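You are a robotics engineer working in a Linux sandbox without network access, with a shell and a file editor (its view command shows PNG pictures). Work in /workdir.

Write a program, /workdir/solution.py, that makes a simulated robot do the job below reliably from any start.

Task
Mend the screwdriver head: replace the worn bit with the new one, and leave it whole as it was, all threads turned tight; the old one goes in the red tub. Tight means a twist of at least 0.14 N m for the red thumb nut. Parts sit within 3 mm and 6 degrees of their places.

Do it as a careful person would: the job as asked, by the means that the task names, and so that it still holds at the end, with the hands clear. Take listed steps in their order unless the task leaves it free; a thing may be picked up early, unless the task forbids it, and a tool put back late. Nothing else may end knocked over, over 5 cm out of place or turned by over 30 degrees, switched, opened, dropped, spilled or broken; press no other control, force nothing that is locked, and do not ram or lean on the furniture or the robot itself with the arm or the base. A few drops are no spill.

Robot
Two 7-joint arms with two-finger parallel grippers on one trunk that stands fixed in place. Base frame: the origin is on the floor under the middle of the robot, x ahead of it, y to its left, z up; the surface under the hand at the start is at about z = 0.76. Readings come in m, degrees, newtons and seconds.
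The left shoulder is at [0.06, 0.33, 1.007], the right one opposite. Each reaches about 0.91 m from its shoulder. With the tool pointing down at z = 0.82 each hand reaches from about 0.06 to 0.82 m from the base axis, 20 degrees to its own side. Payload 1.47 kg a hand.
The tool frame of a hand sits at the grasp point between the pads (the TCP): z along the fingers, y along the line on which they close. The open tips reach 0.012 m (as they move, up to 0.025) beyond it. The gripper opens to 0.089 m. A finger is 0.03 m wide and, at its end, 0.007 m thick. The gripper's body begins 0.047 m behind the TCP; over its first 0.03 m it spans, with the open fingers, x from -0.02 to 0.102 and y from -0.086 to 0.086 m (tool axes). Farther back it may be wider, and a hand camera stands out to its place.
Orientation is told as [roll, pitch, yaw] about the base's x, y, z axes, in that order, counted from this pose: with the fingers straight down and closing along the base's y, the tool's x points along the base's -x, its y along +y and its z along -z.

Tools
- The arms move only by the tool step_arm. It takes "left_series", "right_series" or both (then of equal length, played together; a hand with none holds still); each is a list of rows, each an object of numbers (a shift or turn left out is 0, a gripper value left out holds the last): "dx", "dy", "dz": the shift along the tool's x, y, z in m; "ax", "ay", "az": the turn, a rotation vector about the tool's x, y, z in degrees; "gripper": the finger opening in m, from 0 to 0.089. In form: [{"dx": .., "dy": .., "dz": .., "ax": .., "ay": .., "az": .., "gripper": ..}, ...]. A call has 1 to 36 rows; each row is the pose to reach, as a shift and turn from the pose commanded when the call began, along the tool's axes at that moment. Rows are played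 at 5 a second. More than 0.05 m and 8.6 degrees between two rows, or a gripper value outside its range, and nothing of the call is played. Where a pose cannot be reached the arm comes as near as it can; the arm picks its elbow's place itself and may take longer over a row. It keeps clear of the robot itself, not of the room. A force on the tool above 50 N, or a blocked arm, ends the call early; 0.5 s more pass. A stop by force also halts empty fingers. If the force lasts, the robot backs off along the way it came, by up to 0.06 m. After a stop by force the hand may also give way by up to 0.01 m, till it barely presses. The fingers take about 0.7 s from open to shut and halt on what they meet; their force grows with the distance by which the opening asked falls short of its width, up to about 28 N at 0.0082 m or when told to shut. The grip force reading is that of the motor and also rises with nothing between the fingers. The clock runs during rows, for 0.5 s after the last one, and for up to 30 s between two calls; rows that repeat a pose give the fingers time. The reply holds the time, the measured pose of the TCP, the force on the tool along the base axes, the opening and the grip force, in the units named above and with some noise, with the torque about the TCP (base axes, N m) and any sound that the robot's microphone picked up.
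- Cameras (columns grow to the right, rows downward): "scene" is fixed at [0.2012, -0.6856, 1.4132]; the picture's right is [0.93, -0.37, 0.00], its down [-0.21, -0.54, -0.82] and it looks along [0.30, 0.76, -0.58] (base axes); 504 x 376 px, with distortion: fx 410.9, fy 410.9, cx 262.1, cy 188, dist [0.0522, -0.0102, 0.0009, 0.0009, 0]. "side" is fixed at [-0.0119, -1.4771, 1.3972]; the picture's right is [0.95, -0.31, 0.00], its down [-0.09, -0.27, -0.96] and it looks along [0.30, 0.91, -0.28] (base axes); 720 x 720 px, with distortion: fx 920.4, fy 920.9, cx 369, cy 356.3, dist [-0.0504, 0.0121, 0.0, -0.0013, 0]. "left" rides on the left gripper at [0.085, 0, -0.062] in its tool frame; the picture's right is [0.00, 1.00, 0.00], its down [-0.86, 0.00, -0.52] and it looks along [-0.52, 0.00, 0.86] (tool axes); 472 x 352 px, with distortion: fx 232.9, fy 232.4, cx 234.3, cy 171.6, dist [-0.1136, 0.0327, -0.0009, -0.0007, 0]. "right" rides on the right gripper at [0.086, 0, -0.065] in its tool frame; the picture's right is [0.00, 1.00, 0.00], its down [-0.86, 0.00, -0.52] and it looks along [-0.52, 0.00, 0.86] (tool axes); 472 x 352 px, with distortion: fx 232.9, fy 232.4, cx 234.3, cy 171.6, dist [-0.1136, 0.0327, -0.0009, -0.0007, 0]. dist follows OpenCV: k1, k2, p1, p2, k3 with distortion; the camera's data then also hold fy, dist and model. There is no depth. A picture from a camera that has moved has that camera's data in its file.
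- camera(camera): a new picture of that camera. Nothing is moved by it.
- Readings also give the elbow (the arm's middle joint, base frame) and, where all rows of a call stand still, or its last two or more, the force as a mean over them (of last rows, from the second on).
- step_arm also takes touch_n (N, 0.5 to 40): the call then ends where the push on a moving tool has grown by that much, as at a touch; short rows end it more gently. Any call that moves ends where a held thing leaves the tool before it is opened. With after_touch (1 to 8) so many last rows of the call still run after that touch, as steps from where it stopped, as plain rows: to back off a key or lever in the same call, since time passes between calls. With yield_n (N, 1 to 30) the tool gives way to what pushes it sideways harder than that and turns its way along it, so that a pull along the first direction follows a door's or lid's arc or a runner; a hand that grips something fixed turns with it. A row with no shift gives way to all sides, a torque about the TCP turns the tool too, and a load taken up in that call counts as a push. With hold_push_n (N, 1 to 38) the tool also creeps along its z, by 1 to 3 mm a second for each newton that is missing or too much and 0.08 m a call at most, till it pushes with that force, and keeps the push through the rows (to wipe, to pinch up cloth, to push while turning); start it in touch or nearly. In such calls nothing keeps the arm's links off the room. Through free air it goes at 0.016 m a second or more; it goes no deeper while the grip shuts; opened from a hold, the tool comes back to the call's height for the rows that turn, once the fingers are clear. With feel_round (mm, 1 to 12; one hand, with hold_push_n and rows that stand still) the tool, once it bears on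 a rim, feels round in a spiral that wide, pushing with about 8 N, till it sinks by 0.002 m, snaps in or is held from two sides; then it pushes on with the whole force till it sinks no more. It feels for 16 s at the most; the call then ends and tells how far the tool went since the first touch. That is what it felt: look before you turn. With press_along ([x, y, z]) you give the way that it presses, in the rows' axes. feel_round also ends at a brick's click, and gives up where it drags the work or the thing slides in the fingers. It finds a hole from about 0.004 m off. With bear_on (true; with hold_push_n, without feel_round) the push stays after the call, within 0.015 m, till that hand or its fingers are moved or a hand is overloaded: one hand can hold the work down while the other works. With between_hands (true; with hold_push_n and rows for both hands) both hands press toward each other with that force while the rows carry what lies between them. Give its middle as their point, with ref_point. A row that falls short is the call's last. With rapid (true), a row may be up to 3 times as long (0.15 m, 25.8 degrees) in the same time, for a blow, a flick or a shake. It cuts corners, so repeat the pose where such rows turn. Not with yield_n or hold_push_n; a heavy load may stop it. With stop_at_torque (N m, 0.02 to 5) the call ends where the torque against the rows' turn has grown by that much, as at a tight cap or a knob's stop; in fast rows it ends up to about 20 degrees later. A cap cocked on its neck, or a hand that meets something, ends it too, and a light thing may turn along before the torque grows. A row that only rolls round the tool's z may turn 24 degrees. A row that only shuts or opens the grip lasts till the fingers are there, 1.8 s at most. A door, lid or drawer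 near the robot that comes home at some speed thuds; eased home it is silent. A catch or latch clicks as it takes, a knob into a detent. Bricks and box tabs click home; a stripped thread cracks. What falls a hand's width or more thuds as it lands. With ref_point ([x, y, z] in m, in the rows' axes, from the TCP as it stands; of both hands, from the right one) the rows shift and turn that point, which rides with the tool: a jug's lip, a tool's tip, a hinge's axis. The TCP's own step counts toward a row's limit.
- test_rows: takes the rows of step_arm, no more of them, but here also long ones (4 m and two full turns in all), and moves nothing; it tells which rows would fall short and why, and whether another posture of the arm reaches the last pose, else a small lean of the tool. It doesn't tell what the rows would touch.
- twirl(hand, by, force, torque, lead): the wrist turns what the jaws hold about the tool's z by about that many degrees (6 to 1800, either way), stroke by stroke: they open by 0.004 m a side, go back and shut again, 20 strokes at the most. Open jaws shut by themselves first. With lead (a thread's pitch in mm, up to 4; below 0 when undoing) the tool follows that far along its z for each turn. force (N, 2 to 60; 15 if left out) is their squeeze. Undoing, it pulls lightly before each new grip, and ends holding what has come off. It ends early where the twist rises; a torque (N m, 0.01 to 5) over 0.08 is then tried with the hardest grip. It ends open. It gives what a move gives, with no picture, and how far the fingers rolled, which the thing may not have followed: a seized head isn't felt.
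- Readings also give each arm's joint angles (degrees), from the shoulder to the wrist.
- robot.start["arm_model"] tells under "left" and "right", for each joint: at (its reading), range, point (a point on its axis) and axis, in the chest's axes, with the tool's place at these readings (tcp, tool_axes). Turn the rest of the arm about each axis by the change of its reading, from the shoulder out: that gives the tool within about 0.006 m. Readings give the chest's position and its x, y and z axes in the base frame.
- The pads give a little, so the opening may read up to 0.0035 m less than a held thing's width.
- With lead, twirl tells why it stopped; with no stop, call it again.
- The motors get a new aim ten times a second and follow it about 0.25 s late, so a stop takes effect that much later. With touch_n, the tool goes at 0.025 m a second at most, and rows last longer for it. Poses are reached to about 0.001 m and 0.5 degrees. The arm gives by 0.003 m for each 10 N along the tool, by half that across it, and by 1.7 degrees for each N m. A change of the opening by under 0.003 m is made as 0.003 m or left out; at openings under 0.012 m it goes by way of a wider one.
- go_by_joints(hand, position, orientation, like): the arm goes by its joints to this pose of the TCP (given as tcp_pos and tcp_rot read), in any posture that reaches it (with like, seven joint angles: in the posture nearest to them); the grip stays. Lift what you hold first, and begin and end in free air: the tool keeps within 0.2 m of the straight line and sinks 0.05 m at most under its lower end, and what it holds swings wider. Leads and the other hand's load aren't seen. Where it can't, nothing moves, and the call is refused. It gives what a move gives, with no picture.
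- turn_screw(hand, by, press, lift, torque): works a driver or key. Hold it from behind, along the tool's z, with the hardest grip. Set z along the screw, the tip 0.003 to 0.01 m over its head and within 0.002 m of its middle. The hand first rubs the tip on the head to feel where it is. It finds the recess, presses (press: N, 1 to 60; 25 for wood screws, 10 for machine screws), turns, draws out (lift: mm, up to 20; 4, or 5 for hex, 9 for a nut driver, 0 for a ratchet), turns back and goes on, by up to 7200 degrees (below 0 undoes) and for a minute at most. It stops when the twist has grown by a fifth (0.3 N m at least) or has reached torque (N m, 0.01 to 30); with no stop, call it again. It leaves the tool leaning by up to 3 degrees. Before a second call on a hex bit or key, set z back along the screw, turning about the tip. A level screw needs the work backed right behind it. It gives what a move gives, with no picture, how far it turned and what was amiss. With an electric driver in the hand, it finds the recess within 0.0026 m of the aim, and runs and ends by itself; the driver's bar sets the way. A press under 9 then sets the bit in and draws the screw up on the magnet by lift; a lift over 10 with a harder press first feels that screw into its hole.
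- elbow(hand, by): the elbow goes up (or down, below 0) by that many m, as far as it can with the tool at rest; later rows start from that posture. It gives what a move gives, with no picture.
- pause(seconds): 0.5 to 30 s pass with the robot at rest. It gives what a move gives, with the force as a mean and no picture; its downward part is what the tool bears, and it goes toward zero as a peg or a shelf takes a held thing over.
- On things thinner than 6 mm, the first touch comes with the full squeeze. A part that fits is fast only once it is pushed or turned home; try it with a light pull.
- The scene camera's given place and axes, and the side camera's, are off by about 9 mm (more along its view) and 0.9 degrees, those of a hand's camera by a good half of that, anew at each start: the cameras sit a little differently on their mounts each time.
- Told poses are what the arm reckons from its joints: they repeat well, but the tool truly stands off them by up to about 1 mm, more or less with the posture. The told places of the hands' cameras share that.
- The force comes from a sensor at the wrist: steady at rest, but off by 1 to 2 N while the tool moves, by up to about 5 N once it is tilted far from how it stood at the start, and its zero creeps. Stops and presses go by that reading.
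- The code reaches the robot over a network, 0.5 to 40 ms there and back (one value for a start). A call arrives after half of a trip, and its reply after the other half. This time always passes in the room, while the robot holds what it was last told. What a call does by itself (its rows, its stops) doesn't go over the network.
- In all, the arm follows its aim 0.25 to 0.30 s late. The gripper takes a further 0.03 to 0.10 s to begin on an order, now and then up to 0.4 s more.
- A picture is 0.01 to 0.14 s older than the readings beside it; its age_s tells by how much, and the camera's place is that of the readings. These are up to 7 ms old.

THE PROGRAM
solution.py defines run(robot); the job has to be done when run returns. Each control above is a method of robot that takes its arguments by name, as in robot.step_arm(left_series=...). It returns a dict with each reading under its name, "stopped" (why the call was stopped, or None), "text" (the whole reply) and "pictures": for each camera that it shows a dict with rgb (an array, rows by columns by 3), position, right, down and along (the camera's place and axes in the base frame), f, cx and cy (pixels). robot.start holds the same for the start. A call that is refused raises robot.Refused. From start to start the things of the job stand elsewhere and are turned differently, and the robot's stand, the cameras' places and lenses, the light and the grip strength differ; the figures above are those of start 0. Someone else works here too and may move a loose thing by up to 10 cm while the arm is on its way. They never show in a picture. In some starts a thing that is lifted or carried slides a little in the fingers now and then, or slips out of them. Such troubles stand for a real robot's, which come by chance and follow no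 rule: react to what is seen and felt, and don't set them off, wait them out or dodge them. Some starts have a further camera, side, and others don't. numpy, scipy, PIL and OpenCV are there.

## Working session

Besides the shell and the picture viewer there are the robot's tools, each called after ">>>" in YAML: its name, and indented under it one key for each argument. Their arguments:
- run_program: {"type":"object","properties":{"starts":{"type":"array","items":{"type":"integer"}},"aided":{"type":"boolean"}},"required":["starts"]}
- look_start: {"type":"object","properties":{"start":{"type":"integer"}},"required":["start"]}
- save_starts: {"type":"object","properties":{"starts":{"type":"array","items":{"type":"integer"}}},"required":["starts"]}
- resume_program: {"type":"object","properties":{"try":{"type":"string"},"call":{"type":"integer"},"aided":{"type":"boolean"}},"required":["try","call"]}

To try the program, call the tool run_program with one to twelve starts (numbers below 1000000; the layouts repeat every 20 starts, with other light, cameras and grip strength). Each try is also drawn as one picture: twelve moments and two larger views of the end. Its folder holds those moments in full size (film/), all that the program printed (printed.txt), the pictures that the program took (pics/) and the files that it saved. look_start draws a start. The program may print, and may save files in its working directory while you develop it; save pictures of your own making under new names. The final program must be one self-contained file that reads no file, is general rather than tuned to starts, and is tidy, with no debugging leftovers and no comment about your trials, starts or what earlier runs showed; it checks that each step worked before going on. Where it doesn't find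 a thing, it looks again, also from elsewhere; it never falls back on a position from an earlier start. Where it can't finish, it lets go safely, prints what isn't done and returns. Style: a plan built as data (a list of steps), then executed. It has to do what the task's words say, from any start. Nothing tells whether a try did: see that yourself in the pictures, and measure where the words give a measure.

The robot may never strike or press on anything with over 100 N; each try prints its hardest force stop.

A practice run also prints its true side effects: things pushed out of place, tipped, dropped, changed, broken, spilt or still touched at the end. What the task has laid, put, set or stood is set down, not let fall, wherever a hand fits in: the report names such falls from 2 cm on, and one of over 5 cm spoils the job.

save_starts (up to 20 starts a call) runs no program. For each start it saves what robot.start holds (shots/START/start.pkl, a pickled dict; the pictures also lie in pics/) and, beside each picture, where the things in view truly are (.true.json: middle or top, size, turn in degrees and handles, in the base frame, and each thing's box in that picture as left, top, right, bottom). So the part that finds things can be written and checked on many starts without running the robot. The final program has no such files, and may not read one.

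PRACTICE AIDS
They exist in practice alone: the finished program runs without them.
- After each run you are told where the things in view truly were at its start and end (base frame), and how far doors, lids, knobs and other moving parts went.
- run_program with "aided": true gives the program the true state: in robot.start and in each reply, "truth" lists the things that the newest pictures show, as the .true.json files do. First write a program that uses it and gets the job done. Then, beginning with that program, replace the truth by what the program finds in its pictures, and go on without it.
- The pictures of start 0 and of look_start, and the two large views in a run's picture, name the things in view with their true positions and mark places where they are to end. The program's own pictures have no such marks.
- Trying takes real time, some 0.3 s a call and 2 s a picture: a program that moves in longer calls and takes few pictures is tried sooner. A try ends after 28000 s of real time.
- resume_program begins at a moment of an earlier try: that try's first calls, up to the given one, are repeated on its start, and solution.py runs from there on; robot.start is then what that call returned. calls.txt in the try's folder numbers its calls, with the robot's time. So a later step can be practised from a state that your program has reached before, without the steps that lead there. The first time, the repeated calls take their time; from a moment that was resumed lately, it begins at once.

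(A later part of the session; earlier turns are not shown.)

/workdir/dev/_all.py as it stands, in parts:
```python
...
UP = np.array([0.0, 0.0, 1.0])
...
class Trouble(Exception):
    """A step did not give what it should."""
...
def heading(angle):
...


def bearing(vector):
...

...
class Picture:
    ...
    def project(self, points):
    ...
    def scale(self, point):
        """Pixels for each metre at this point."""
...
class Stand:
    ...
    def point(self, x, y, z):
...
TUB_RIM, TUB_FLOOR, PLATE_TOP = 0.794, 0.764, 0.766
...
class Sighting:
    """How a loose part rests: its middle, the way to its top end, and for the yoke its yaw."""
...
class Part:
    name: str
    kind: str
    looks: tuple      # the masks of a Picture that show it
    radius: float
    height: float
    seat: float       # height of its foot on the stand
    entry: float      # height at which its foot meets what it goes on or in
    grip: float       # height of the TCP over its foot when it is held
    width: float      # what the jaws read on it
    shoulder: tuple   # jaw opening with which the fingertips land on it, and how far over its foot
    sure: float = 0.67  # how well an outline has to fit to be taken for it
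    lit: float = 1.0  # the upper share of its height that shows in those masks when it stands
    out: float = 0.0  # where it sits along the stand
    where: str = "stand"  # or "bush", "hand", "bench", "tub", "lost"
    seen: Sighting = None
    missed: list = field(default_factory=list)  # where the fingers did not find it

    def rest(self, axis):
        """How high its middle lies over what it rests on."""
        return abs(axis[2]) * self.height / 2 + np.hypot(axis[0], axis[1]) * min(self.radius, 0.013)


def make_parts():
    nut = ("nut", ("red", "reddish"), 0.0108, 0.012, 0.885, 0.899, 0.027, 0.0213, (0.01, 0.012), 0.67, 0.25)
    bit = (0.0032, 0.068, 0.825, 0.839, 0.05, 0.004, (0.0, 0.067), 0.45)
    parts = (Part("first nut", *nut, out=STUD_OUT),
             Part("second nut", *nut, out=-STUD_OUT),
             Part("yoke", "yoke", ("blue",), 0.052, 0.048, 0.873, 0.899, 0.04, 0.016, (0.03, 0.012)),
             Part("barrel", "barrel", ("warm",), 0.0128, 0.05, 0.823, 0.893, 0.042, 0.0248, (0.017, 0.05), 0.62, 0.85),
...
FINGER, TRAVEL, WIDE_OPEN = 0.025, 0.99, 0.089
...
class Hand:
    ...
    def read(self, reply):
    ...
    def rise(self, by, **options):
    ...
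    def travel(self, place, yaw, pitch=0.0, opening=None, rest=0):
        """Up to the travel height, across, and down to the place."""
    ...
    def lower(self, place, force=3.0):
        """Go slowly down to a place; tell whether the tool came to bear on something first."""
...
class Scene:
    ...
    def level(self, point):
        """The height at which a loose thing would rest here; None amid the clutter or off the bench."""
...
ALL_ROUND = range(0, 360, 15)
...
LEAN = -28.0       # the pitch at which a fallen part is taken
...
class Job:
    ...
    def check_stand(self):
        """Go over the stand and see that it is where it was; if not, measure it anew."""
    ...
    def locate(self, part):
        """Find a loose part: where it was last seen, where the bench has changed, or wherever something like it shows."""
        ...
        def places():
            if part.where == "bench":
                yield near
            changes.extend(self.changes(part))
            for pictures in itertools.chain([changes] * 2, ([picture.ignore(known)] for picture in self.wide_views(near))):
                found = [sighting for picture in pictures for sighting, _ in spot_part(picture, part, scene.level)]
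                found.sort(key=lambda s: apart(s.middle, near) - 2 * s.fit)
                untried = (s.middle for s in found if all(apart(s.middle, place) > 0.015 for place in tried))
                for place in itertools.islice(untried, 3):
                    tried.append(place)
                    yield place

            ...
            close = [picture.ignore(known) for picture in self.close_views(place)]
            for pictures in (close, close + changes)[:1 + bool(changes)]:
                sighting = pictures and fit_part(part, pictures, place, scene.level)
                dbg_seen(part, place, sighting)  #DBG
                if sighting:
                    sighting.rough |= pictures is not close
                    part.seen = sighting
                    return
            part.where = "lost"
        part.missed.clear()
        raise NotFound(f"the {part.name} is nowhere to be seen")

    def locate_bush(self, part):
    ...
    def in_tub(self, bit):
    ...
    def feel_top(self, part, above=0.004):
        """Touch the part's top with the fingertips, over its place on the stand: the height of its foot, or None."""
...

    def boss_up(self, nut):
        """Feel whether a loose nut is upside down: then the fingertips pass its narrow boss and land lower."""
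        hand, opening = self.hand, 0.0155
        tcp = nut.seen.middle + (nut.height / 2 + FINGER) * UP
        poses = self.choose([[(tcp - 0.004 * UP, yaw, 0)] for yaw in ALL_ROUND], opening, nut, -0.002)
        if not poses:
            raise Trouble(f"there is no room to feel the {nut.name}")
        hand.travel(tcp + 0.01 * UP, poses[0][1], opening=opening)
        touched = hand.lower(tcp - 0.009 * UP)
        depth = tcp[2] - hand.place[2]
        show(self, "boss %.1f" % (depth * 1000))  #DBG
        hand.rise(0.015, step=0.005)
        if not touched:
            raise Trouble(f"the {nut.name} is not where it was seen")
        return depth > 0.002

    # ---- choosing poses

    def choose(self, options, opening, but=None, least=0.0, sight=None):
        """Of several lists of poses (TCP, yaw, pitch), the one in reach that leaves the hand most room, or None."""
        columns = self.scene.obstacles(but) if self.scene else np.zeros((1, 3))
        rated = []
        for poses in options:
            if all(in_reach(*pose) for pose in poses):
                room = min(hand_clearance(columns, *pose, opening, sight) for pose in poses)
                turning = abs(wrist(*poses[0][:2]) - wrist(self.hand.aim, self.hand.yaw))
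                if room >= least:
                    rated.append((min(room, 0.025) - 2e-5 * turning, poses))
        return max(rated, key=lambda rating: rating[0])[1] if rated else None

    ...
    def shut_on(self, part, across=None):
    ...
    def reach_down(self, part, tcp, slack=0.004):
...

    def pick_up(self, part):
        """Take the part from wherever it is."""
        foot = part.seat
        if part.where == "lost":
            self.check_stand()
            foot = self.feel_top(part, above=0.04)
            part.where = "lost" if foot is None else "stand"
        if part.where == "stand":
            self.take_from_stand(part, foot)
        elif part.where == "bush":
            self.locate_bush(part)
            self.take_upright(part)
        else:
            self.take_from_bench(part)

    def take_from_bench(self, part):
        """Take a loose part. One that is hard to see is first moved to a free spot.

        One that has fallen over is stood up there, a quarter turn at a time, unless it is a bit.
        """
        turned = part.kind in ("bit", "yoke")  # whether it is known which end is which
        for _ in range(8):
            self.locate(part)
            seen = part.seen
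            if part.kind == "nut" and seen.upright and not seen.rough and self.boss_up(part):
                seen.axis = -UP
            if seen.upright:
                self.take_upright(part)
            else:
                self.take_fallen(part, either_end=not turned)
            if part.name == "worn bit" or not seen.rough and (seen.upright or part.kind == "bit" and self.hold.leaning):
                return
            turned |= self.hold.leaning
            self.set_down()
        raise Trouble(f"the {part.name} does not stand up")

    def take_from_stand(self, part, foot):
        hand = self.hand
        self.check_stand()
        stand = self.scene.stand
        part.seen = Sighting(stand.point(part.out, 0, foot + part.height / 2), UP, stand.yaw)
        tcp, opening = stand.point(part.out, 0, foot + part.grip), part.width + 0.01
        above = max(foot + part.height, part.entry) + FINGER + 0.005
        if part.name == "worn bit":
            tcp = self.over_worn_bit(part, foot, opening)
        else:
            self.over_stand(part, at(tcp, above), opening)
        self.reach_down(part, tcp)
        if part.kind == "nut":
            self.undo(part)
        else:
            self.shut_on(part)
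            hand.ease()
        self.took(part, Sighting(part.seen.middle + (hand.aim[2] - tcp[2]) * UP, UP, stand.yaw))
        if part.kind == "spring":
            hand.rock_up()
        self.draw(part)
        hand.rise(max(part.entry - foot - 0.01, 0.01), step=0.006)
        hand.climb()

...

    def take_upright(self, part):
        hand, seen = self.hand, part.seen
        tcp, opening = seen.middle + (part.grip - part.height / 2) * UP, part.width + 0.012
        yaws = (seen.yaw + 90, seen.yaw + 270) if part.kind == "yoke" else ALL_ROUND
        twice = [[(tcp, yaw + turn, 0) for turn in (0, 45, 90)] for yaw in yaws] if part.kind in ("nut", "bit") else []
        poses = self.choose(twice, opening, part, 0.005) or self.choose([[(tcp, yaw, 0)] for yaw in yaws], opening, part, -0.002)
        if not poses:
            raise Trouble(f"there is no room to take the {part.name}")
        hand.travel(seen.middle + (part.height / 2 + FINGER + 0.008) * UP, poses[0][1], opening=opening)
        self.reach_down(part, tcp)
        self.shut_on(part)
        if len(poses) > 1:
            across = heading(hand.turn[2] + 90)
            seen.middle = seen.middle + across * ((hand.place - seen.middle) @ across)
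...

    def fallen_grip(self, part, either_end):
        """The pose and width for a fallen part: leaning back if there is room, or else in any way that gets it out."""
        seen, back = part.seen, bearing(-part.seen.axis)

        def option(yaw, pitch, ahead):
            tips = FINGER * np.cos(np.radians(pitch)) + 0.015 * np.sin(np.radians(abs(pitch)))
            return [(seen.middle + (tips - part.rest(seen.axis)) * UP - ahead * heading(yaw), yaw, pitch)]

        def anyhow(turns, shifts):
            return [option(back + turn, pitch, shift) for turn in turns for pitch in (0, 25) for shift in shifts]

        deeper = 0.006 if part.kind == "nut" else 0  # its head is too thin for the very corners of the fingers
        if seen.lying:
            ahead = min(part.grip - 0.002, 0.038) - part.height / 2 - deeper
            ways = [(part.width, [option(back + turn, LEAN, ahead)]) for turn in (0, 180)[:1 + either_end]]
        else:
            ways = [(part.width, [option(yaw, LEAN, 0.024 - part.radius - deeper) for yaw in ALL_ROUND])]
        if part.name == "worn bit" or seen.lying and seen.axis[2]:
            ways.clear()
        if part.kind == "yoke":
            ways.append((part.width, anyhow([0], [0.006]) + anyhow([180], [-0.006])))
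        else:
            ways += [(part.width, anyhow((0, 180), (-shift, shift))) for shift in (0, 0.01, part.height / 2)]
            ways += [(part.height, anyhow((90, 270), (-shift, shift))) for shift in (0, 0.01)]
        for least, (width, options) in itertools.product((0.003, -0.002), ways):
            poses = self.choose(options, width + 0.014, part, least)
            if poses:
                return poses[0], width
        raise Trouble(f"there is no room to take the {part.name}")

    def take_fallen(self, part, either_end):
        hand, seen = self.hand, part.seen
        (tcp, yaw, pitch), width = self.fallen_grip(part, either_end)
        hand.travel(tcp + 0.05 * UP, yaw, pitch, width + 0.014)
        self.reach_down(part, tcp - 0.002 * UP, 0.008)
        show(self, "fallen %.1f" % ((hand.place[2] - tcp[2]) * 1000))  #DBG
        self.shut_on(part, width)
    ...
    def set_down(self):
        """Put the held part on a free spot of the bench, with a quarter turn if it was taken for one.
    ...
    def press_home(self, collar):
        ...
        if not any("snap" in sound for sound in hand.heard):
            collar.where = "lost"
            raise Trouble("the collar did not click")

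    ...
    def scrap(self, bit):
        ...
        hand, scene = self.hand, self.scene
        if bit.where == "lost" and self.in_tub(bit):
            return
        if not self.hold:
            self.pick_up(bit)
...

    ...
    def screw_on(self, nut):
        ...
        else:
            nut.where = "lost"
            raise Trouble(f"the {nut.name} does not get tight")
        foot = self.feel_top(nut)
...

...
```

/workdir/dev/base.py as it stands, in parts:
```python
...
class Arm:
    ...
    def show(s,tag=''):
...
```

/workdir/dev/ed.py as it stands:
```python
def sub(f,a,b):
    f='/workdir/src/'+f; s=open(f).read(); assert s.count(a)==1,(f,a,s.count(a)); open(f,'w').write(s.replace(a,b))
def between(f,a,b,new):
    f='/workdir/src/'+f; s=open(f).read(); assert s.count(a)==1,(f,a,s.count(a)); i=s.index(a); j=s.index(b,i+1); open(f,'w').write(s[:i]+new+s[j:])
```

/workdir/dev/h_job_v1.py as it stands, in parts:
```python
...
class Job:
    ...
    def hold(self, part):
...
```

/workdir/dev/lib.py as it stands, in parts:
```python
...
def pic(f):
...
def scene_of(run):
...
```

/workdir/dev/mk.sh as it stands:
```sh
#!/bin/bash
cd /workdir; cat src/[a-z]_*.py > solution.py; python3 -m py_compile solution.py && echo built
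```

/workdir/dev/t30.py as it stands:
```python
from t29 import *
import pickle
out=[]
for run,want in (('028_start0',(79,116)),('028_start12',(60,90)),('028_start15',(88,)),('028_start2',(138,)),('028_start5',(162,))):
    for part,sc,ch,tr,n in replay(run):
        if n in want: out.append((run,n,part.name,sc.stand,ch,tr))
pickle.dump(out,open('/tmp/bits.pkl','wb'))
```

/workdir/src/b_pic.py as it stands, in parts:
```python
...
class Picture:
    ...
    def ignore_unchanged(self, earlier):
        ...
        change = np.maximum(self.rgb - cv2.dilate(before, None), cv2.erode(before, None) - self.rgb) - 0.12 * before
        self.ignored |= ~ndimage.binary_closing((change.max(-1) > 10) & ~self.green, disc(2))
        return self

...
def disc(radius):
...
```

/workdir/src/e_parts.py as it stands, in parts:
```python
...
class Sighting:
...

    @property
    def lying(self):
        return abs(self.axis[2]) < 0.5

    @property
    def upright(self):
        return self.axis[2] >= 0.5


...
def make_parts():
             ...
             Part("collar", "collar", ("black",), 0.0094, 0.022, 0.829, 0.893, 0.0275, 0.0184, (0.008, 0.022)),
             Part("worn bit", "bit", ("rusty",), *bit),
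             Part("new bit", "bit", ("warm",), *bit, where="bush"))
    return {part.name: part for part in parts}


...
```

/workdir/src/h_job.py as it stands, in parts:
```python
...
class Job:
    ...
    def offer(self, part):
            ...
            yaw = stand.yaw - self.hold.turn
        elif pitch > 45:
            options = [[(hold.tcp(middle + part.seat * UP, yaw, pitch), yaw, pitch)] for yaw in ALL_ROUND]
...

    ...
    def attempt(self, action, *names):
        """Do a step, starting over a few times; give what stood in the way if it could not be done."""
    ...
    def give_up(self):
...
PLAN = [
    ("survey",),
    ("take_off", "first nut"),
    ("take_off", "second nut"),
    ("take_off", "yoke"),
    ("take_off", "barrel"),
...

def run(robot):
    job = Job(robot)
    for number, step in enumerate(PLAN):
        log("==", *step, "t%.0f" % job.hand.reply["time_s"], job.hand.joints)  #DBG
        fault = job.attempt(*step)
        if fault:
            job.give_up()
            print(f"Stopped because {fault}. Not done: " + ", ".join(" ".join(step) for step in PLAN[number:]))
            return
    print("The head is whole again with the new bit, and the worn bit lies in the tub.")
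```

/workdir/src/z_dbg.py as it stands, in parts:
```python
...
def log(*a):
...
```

```bash
cd /workdir/dev; cat > e30.py <<'E'
from ed import *
sub('b_pic.py','''    @property
    def wiry(self):''','''    @property
    def thin(self):
        """Narrow and darker than what is to both sides of it."""
        return self.g < 0.75 * cv2.morphologyEx(self.g, cv2.MORPH_CLOSE, disc(8).astype(np.uint8))

    @property
    def wiry(self):''')
sub('b_pic.py','''(change.max(-1) > 10) & ~self.green, disc(2))''','''(change.max(-1) > 10) & (self.thin | ~self.green), disc(2))''')
sub('e_parts.py','("rusty",), *bit','("rusty", "thin"), *bit')
sub('e_parts.py','("warm",), *bit','("warm", "thin"), *bit')
E
python3 e30.py; python3 t30.py; python3 t31.py; python3 t29.py 028_start0 028_start12 028_start15 028_start2 028_start5 | head -70
```

```text
028_start0 79 worn bit [([0.334, 0.138, 0.794], 0)]
    [335. 138. 794.] 1.0 0.69 -> (array([334., 138., 794.]), 1.0, 0.69)
    [311. 155. 775.] 0.35 0.65 -> None
    [547. -19. 810.] 1.0 0.39 -> None
028_start0 116 new bit [([0.424, 0.013, 0.794], 0)]
    [533. -44. 775.] -0.35 0.78 -> (array([529., -34., 775.]), -0.35, 0.64)
    [334. 138. 794.] 1.0 0.66 -> (array([334., 138., 794.]), 1.0, 0.65)
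    [409.   6. 775.] -0.35 0.61 -> None
    [393.  14. 775.] 0.35 0.45 -> None
028_start0 130 new bit [([0.424, 0.013, 0.794], 0)]
    [533. -44. 775.] -0.35 0.77 -> (array([529., -35., 775.]), -0.35, 0.69)
    [335. 137. 794.] 1.0 0.67 -> (array([334., 138., 794.]), 1.0, 0.66)
    [312. 154. 775.] 0.35 0.63 -> None
    [402.   3. 775.] -0.35 0.55 -> None
028_start0 144 new bit [([0.424, 0.013, 0.794], 0)]
    [529. -36. 775.] -0.35 0.77 -> (array([529., -35., 775.]), -0.35, 0.7)
    [335. 138. 794.] 1.0 0.70 -> (array([334., 138., 794.]), 1.0, 0.7)
    [311. 155. 775.] 0.35 0.60 -> None
    [408.   6. 775.] -0.35 0.54 -> None
028_start0 158 new bit [([0.424, 0.013, 0.794], 0)]
    [533. -45. 775.] -0.35 0.75 -> (array([533., -45., 775.]), -0.35, 0.64)
    [308. 148. 775.] 0.35 0.67 -> (array([337., 137., 794.]), 1.0, 0.61)
    [334. 138. 794.] 1.0 0.65 -> (array([335., 137., 794.]), 1.0, 0.63)
    [408.   6. 775.] -0.35 0.60 -> None
028_start12 60 worn bit [([0.711, -0.036, 0.77], 106)]
    [708. -37. 775.] -0.35 0.72 -> (array([709., -37., 775.]), -0.35, 0.71)
    [ 463. -185.  775.] 0.35 0.54 -> None
    [611.  -6. 775.] 0.35 0.51 -> None
    [717. -23. 775.] -0.35 0.46 -> (array([709., -37., 775.]), -0.35, 0.71)
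028_start12 74 worn bit [([0.718, -0.044, 0.763], 92)]
    [711. -49. 775.] -0.35 0.82 -> (array([716., -46., 763.]), 0.0, 0.67)
    [720. -29. 775.] -0.35 0.48 -> (array([716., -46., 763.]), 0.0, 0.67)
    [608.  -5. 775.] 0.35 0.41 -> None
028_start12 90 new bit [([0.643, 0.025, 0.81], 0)]
    [578. -17. 775.] -0.35 0.74 -> (array([579., -17., 775.]), -0.35, 0.67)
    [643.  24. 810.] 1.0 0.74 -> (array([643.,  23., 810.]), 1.0, 0.68)
    [611.  -6. 775.] 0.35 0.46 -> None
    [ 430. -223.  794.] 1.0 0.40 -> None
028_start12 104 new bit [([0.643, 0.025, 0.81], 0)]
    [643.  25. 810.] 1.0 0.74 -> (array([642.,  24., 810.]), 1.0, 0.57)
    [578. -17. 775.] -0.35 0.71 -> (array([578., -18., 775.]), -0.35, 0.69)
    [ 463. -185.  775.] 0.35 0.56 -> None
    [590.  -4. 775.] -0.35 0.42 -> (array([578., -18., 775.]), -0.35, 0.69)
028_start12 118 new bit [([0.643, 0.025, 0.81], 0)]
    [642.  25. 810.] 1.0 0.72 -> (array([642.,  24., 810.]), 1.0, 0.6)
    [578. -17. 775.] -0.35 0.70 -> (array([579., -18., 775.]), -0.35, 0.67)
    [ 464. -184.  775.] 0.35 0.52 -> None
    [608. -11. 775.] -0.35 0.51 -> None
028_start12 132 new bit [([0.643, 0.025, 0.81], 0)]
    [578. -17. 775.] -0.35 0.70 -> (array([579., -18., 775.]), -0.35, 0.66)
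    [643.  25. 810.] 1.0 0.70 -> (array([643.,  24., 810.]), 1.0, 0.67)
    [591.  -6. 775.] -0.35 0.45 -> (array([579., -18., 775.]), -0.35, 0.66)
    [606.   0. 775.] 0.35 0.44 -> None
028_start15 88 worn bit [([0.391, -0.468, 0.794], 0)]
    [346. -80. 775.] 0.35 0.76 -> (array([347., -81., 775.]), 0.35, 0.49)
    [ 381. -482.  775.] -0.35 0.76 -> (array([ 391., -468.,  794.]), 1.0, 0.69)
    [ 391. -468.  794.] 1.0 0.74 -> (array([ 391., -468.,  794.]), 1.0, 0.69)
    [355. -48. 775.] -0.35 0.58 -> None
028_start2 138 new bit []
    [ 412. -167.  775.] -0.35 0.71 -> None
    [ 434. -179.  810.] 1.0 0.70 -> (array([ 435., -179.,  810.]), 1.0, 0.53)
    [ 410. -251.  775.] -0.35 0.55 -> (array([ 416., -263.,  775.]), -0.35, 0.5)
    [284. -95. 775.] -0.35 0.52 -> None
028_start2 152 new bit []
    [ 435. -179.  810.] 1.0 0.78 -> (array([ 436., -178.,  810.]), 1.0, 0.57)
    [ 402. -162.  775.] -0.35 0.69 -> None
    [ 286. -108.  775.] 0.35 0.58 -> None
    [ 411. -253.  775.] -0.35 0.56 -> (array([ 411., -251.,  775.]), -0.35, 0.5)
028_start2 166 new bit []
    [ 434. -179.  810.] 1.0 0.70 -> (array([ 434., -180.,  810.]), 1.0, 0.55)
```

View /tmp/m.png

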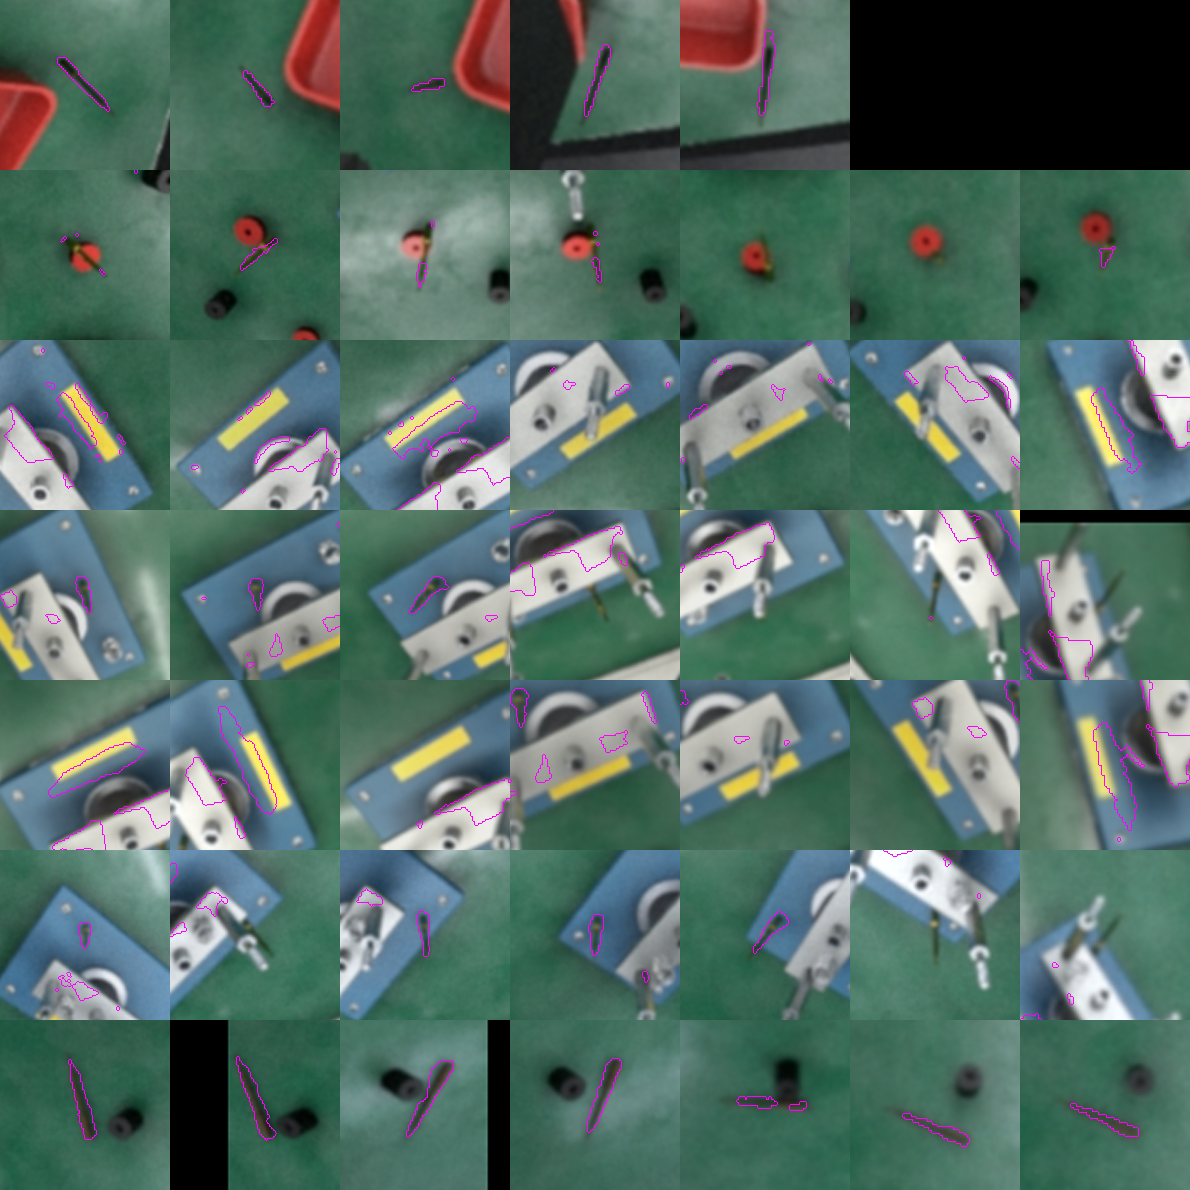

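```bash
cd /workdir; grep -B2 "seen new bit" runs/02[0-8]_*/log.txt | grep -B2 -E " (8[0-9]|9[0-9]|10[0-9])$" | grep -E "seen|pic" | sed -E 's/array//g' | cut -c1-210 | grep -B2 -v -E "None|pic" | head -30
```

```text
runs/020_start16/log.txt-  pic p163_close
runs/020_start16/log.txt-  pic p164_close
runs/020_start16/log.txt:  seen new bit at [ 0.4431 -0.3279] -> (([ 0.4444, -0.3237,  0.7632]), ([0.17, 0.98, 0.  ]), 0.0, 0.78) true [0.529, -0.213, 0.779] 41.0 92
runs/024_start14/log.txt-  pic p035_close
runs/024_start14/log.txt-  pic p036_close
runs/024_start14/log.txt:  seen new bit at [ 0.5095 -0.2433] -> (([ 0.5087, -0.2486,  0.7632]), ([0.15, 0.99, 0.  ]), 0.0, 0.63) true [0.509, -0.249, 0.763] 173.0 92
runs/024_start14/log.txt-  pic p038_close
runs/024_start14/log.txt-  pic p039_close
runs/024_start14/log.txt:  seen new bit at [ 0.3455 -0.3615] -> (([ 0.3449, -0.3613,  0.7632]), ([0.12, 0.99, 0.  ]), 0.0, 0.66) true [0.345, -0.362, 0.763] 176.0 92
runs/027_start48/log.txt-  pic p030_wide
runs/027_start48/log.txt-  pic p031_wide
runs/027_start48/log.txt:  seen new bit at [0.8019 0.002 ] -> [] true [0.385, -0.124, 0.779] -97.0 92
runs/027_start48/log.txt-  pic p032_wide
runs/027_start48/log.txt:  seen new bit at [0.7382 0.0693] -> [] true [0.385, -0.124, 0.779] -97.0 92
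--
runs/027_start48/log.txt:  seen new bit at [ 0.4106 -0.0762] -> None true [0.385, -0.124, 0.779] -97.0 92
runs/027_start48/log.txt-  pic p041_wide
runs/027_start48/log.txt:  seen new bit at [0.6716 0.1759] -> [] true [0.385, -0.124, 0.779] -97.0 92
--
runs/027_start48/log.txt-  pic p056_wide
runs/027_start48/log.txt-  pic p057_wide
runs/027_start48/log.txt:  seen new bit at [0.8027 0.0019] -> [] true [0.385, -0.124, 0.779] -97.0 92
--
runs/027_start48/log.txt-  pic p066_wide
runs/027_start48/log.txt-  pic p067_wide
runs/027_start48/log.txt:  seen new bit at [0.7339 0.1153] -> [] true [0.385, -0.124, 0.779] -97.0 92
runs/027_start48/log.txt:  seen new bit at [0.6713 0.1736] -> [] true [0.385, -0.124, 0.779] -97.0 92
runs/027_start48/log.txt-  pic p079_wide
runs/027_start48/log.txt:  seen new bit at [0.7368 0.1038] -> [] true [0.385, -0.124, 0.779] -97.0 92
--
```

```bash
cd /workdir/dev; cat > t32.py <<'E'
from t23 import *
import t23
def crops2(run,tr,first,n=6,half=0.05,size=190):
    out=[]
    for f in sorted(glob.glob('/workdir/runs/%s/p*.png'%run))[first:first+45]:
        p=pic(f); u,v=p.project(tr); s=p.scale(np.array(tr))
        if 10<u<462 and 5<v<215 and s<5000: out.append((s,f,u,v))
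    out.sort(reverse=True); ims=[]
    for s,f,u,v in out[:n]:
        p=pic(f); k=size/2/(half*s); M=np.array([[k,0,size/2-k*u],[0,k,size/2-k*v]])
        im=cv2.warpAffine(p.rgb.clip(0,255).astype(np.uint8)[:,:,::-1].copy(),M,(size,size),flags=cv2.INTER_CUBIC)
        m=cv2.warpAffine((p.yellow).astype(np.uint8),M,(size,size),flags=cv2.INTER_NEAREST)>0
        im[ndimage.binary_dilation(m)&~m]=(255,0,255); ims.append(im)
    return np.hstack((ims+[ims[0]*0]*n)[:n])
cv2.imwrite('/tmp/m.png',np.vstack([crops2('027_start48',[0.385,-0.124,0.779],28),crops2('024_start14',[0.509,-0.249,0.763],30),crops2('020_start16',[0.529,-0.213,0.779],140)]))
E
python3 t32.py
```

```text
(no output)
```

View /tmp/m.png

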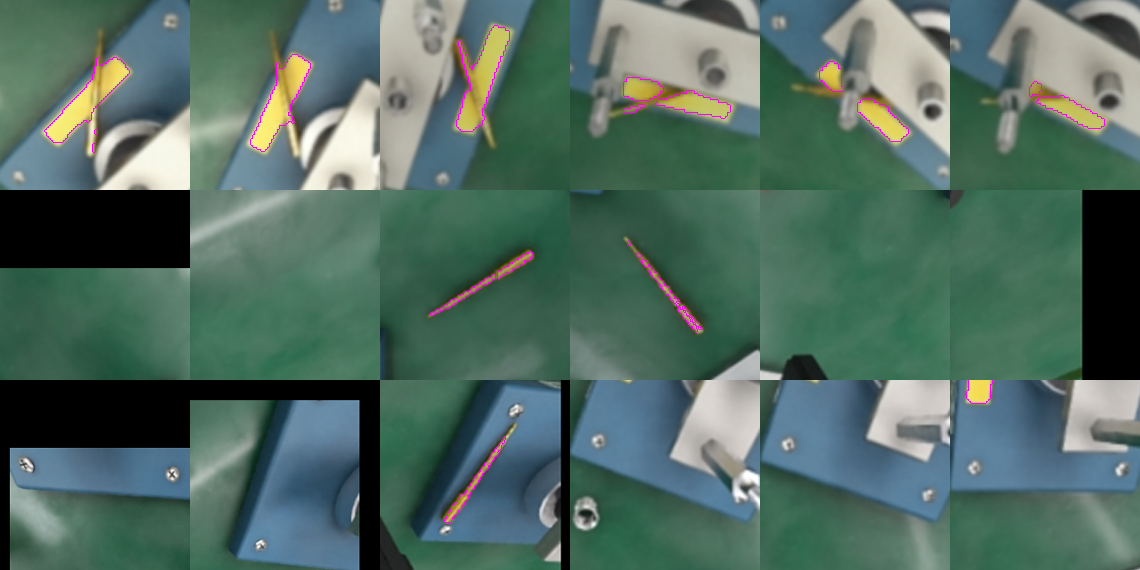

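```bash
cd /workdir/dev; cat > e31.py <<'E'
from ed import *
between('h_job.py','    def boss_up(self, nut):','    # ---- choosing poses','''    def feel_loose(self, part, yaw, opening):
        """Touch a standing part's top with the fingertips: how much lower than expected they land, or None."""
        hand, tcp = self.hand, part.seen.middle + (part.height / 2 + FINGER) * UP
        hand.travel(tcp + 0.01 * UP, yaw, opening=opening)
        touched = hand.lower(tcp - 0.009 * UP)
        depth = tcp[2] - hand.place[2]
        show(self, "loose top %.1f" % (depth * 1000))  #DBG
        hand.rise(0.015, step=0.005)
        return depth if touched else None

    def boss_up(self, nut, yaw):
        """Whether a loose nut is upside down: then the fingertips pass its narrow boss and land lower."""
        depth = self.feel_loose(nut, yaw, 0.0155)
        if depth is None:
            raise nut.miss(f"the {nut.name} is not where it was seen")
        return depth > 0.002

    def in_bush(self, bit):
        self.locate_bush(bit)
        poses = self.upright_grip(bit)
        return bool(poses) and self.feel_loose(bit, poses[0][1], 0.0) is not None

''')
sub('e_parts.py','''min(self.radius, 0.013)
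''','''min(self.radius, 0.013)

    def miss(self, why):
        """Note that it could not be had where it was thought to be, and give the trouble to raise."""
        if self.where == "bench":
            self.missed.append(self.seen.middle)
        self.where = "lost"
        return Trouble(why)
''')
sub('e_parts.py','# where the fingers did not find it','# where it could not be had')
sub('h_job.py','''            if part.where == "bench":
                part.missed.append(part.seen.middle)
            part.where = "lost"
            raise Trouble(f"the fingers did not close''','''            raise part.miss(f"the fingers did not close''')
sub('h_job.py','''            part.where = "lost"
            raise Trouble(f"the fingers met''','''            raise part.miss(f"the fingers met''')
sub('h_job.py','''            collar.where = "lost"
            raise Trouble(''','''            raise collar.miss(''')
sub('h_job.py','''            part.where = "lost"
            raise Trouble(f"the {part.name} is not in''','''            raise part.miss(f"the {part.name} is not in''')
sub('h_job.py','''            nut.where = "lost"
            raise Trouble(f"the {nut.name} does not get''','''            raise nut.miss(f"the {nut.name} does not get''')
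sub('h_job.py','''            nut.where = "lost"
            raise Trouble(f"the {nut.name} is not down''','''            raise nut.miss(f"the {nut.name} is not down''')
between('h_job.py','    def pick_up(self, part):','    def take_from_stand(','''    def pick_up(self, part):
        """Take the part from wherever it is."""
        foot = part.seat
        if part.where == "lost":
            self.check_stand()
            foot = self.feel_top(part, above=0.04)
            if foot is not None:
                part.where = "stand"
            elif part.name == "new bit" and self.in_bush(part):
                part.where = "bush"
        if part.where == "stand":
            self.take_from_stand(part, foot)
        elif part.where == "bush":
            self.take_from_bush(part)
        else:
            self.take_from_bench(part)

    def take_from_bush(self, bit):
        self.locate_bush(bit)
        poses = self.upright_grip(bit)
        if poses:
            self.take_upright(bit, poses)
        else:
            self.take_fallen(bit)

    def take_from_bench(self, part):
        """Take a loose part. One that is hard to see or to get at is first moved to a free spot.

        One that has fallen over is stood up there, a quarter turn at a time, unless it is a bit.
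        """
        turned = part.kind in ("bit", "yoke")  # whether it is known which end is which
        for _ in range(8):
            self.locate(part)
            seen = part.seen
            poses = seen.upright and self.upright_grip(part)
            if poses and part.kind == "nut" and not seen.rough and self.boss_up(part, poses[0][1]):
                seen.axis, poses = -UP, None
            if poses:
                self.take_upright(part, poses)
            else:
                self.take_fallen(part, either_end=not turned)
            if part.name == "worn bit" or part.kind == "bit" and seen.upright:
                return
            if not seen.rough and (poses or part.kind == "bit" and self.hold.leaning):
                return
            turned |= self.hold.leaning
            self.set_down()
        raise Trouble(f"the {part.name} does not stand up")

''')
between('h_job.py','    def take_upright(self, part):','        self.reach_down(part, tcp)\n        self.shut_on(part)\n        if len(poses)','''    def upright_grip(self, part):
        """The poses for taking a standing part from above, or None. With several, it is centred by two grips crosswise."""
        seen = part.seen
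        tcp, opening = seen.middle + (part.grip - part.height / 2) * UP, part.width + 0.012
        yaws = (seen.yaw + 90, seen.yaw + 270) if part.kind == "yoke" else ALL_ROUND
        twice = [[(tcp, yaw + turn, 0) for turn in (0, 45, 90)] for yaw in yaws] if part.kind in ("nut", "bit") else []
        return self.choose(twice, opening, part, 0.005) or self.choose([[(tcp, yaw, 0)] for yaw in yaws], opening, part, -0.002)

    def take_upright(self, part, poses):
        hand, seen, (tcp, yaw, _), opening = self.hand, part.seen, poses[0], part.width + 0.012
        hand.travel(seen.middle + (part.height / 2 + FINGER + 0.008) * UP, yaw, opening=opening)
''')
between('h_job.py','    def fallen_grip(self, part, either_end):','        hand, seen = self.hand, part.seen\n        (tcp, yaw, pitch), width','''    def fallen_grip(self, part, either_end):
        """The pose and width for a fallen part: leaning back if there is room, or else in any way that gets it out."""
        seen, back = part.seen, bearing(-part.seen.axis)
        floor = seen.middle - part.rest(seen.axis) * UP

        def option(yaw, pitch, ahead, over=0.0):
            tips = FINGER * np.cos(np.radians(pitch)) + 0.015 * np.sin(np.radians(abs(pitch)))
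            return [(floor + (over + tips) * UP - ahead * heading(yaw), yaw, pitch)]

        def anyhow(yaws, shifts, over=0.0):
            return [option(yaw, pitch, shift - 0.00015 * pitch, over) for yaw in yaws for pitch in (0, 25, 45) for shift in set(shifts)]

        deeper = 0.006 if part.kind == "nut" else 0  # its head is too thin for the very corners of the fingers
        if seen.upright or part.name == "worn bit" or seen.lying and seen.axis[2]:
            ways = []
        elif seen.lying:
            ahead = min(part.grip - 0.002, 0.038) - part.height / 2 - deeper
            ways = [(part.width, [option(back + turn, LEAN, ahead)]) for turn in (0, 180)[:1 + either_end]]
        else:
            ways = [(part.width, [option(yaw, LEAN, 0.024 - part.radius - deeper) for yaw in ALL_ROUND])]
        if not seen.lying:
            yaws = (seen.yaw + 90, seen.yaw + 270) if part.kind == "yoke" else ALL_ROUND
            ways += [(part.width, anyhow(yaws, (-shift, shift), part.grip - FINGER - 0.002)) for shift in (0, 0.006)]
        elif part.kind == "yoke":
            ways.append((part.width, anyhow([back], [0.006]) + anyhow([back + 180], [-0.006])))
        else:
            ways += [(part.width, anyhow((back, back + 180), (-shift, shift))) for shift in (0, 0.01, part.height / 2)]
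            ways += [(part.height, anyhow((back + 90, back + 270), (-shift, shift))) for shift in (0, 0.01)]
        for least, (width, options) in itertools.product((0.003, -0.002), ways):
            poses = self.choose(options, width + 0.014, part, least)
            if poses:
                return poses[0], width
        raise part.miss(f"there is no room to take the {part.name}")

    def take_fallen(self, part, either_end=False):
''')
sub('h_job.py','''        if bit.where == "lost" and self.in_tub(bit):
            return
''','''        if bit.where == "lost" and scene.level(bit.seen.middle) == TUB_FLOOR and bit.missed and self.in_tub(bit):
            return  # it fell into the tub, where the fingers cannot get at it
''')
sub('h_job.py','rated.append((min(room, 0.025) - 2e-5 * turning, poses))','rated.append((min(room, 0.025) - 2e-5 * turning - 1e-4 * abs(poses[0][2]), poses))')
E
python3 e31.py; ./mk.sh; cat > t33.py <<'E'
from lib import *
import _all
_all.log=lambda *a:None
class H: aim=np.array([0.45,-0.2,0.99]); yaw=180
for run,name,mid in (('028_start12','spring',[0.6565,-0.035,0.7855]),('028_start15','second nut',[0.38,-0.282,0.782]),('028_start15','collar',[0.4693,-0.253,0.787]),('028_start2','first nut',[0.4937,-0.172,0.766]),('028_start5','first nut',[0.709,-0.1329,0.766]),('028_start12','new bit',[0.643,0.025,0.81]),('028_start5','new bit',[0.608,-0.033,0.81])):
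    sc,parts,_=scene_of('/workdir/runs/'+run); j=Job.__new__(Job); j.scene=sc; j.hand=H; j.parts=parts
    for k,p in parts.items():
        if k==name: break
        p.where='tub'
    p=parts[name]; p.where='bench'; p.seen=Sighting(np.array(mid),UP)
    try: print(run,name,j.upright_grip(p) or j.fallen_grip(p,False), (np.array(mid)-sc.stand.point(0,0,0))@np.c_[heading(sc.stand.yaw),heading(sc.stand.yaw+90)]*1000)
    except Trouble as e: print(run,name,e,(np.array(mid)-sc.stand.point(0,0,0))@np.c_[heading(sc.stand.yaw),heading(sc.stand.yaw+90)]*1000)
E
python3 t33.py
```

```text
built
028_start12 spring there is no room to take the spring [44.68 31.5 ]
028_start15 second nut ((array([ 0.38, -0.29,  0.8 ]), 240, 45), 0.0213) [ 73.36 -33.74]
028_start15 collar ((array([ 0.47, -0.26,  0.8 ]), 315, 45), 0.0184) [22.91 45.44]
028_start2 first nut ((array([ 0.5 , -0.17,  0.79]), 210, 0), 0.0213) [-42.7   66.65]
028_start5 first nut ((array([ 0.71, -0.14,  0.79]), 255, 25), 0.0213) [96.77 73.57]
028_start12 new bit there is no room to take the new bit [-16.81  32.78]
028_start5 new bit [(array([ 0.61, -0.03,  0.83]), 195, 0)] [-41.18  39.69]
```

```bash
cd /workdir/dev; cat > e32.py <<'E'
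from ed import *
sub('h_job.py','elif pitch > 45:','elif pitch > 5:')
s=open('/workdir/src/h_job.py').read(); i=s.index('def run(robot):')
open('/workdir/src/h_job.py','w').write(s[:i]+'''def run(robot):
    job, undone = Job(robot), list(PLAN)
    for step in PLAN:
        log("==", *step, "t%.0f" % job.hand.reply["time_s"], job.hand.joints)  #DBG
        fault = job.attempt(*step)
        if not fault:
            undone.remove(step)
            continue
        print(f"Could not {' '.join(step)}: {fault}.")
        job.give_up()
        if step[0] != "scrap" or job.parts["worn bit"].where == "stand":  # a stray worn bit does not hinder the rest
            break
    if undone:
        print("Not done: " + ", ".join(" ".join(step) for step in undone))
    else:
        print("The head is whole again with the new bit, and the worn bit lies in the tub.")
''')
E
python3 e32.py; ./mk.sh; cat drop.py; python3 t17.py 2>&1 | tail -3; sed -n 1,40p t17.py
```

```text
built

# ---- practice of the recovery: the fingers are opened on the way, once for each part
_todo = set(); _job = [None]; _rs = [None]
def dbg_rows(hand, rows, options):
    job = _job[0]
    if job is None or not job.hold or job.hold.part.name not in _todo or options or hand is not job.hand: return
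    if np.hypot(rows[-1]["dx"], rows[-1]["dy"]) < 0.08 or hand.aim[2] < 0.98: return
    _todo.discard(job.hold.part.name)
    k = _rs[0].randint(0, len(rows))
    rows += [dict(rows[-1]) for _ in range(min(6, 36 - len(rows)))]
    for i, r in enumerate(rows[k:]): r["gripper"] = hand.width + 0.012 if i < 3 else 0.0
    log("  OPENED on", job.hold.part.name, k, len(rows))
def run(robot):
    job = _job[0] = Job(robot); _rs[0] = np.random.RandomState(int(abs(job.hand.place.sum()) * 1e4) + SEED)
    _todo.update(DROPS)
    for step in STEPS:
        log("==", *step, "t%.0f" % job.hand.reply["time_s"], job.hand.joints)
        fault = job.attempt(*step)
        if fault:
            print("FAILED", step); job.give_up()
            if job.parts[step[1]].where == "stand": return
def dbg_trouble(job, action, names, fault):
    show(job, "TROUBLE " + fault)
    if "slipped" not in fault: print("t%.0f" % job.hand.reply["time_s"], *names, ":", fault[:60])
from lib import *
from t16 import cases
import collections
for name in sys.argv[1:]:
  res=collections.defaultdict(list)
  for run,fs,near,tr,rest in cases(name):
    ps=[pic(f) for f in fs]
    part=make_parts()[name]; part.seen=Sighting(np.zeros(3),UP); part.sure=0.55
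    s=fit_part(part,ps,at(near,0.77),lambda p:(BENCH if tr is None or tr[2]<0.775 or name=='barrel' else BASE_TOP) if apart(p,near)<0.04 else None)
    res[(rest and rest[1], s and ('L' if s.lying else 'U' if s.upright else 'I'))].append('%.2f'%s.fit + ('' if s.fit>0.8 else '(%s %s)'%(run[-11:],fs[0][-14:-10])) if s else run[-11:]+fs[0][-14:-10])
  for k,v in res.items(): print(name,k,*sorted(v))
```

```bash
cd /workdir; dev/mk.sh; cat dev/drop.py >> solution.py; cat >> solution.py <<'E'
TRIES, SEARCHES = 5, 1
SEED, DROPS, STEPS = 7, ["second nut", "yoke", "barrel", "spring", "collar", "worn bit", "new bit"], PLAN[:9]
E
python3 -m py_compile solution.py
```

```text
built
```

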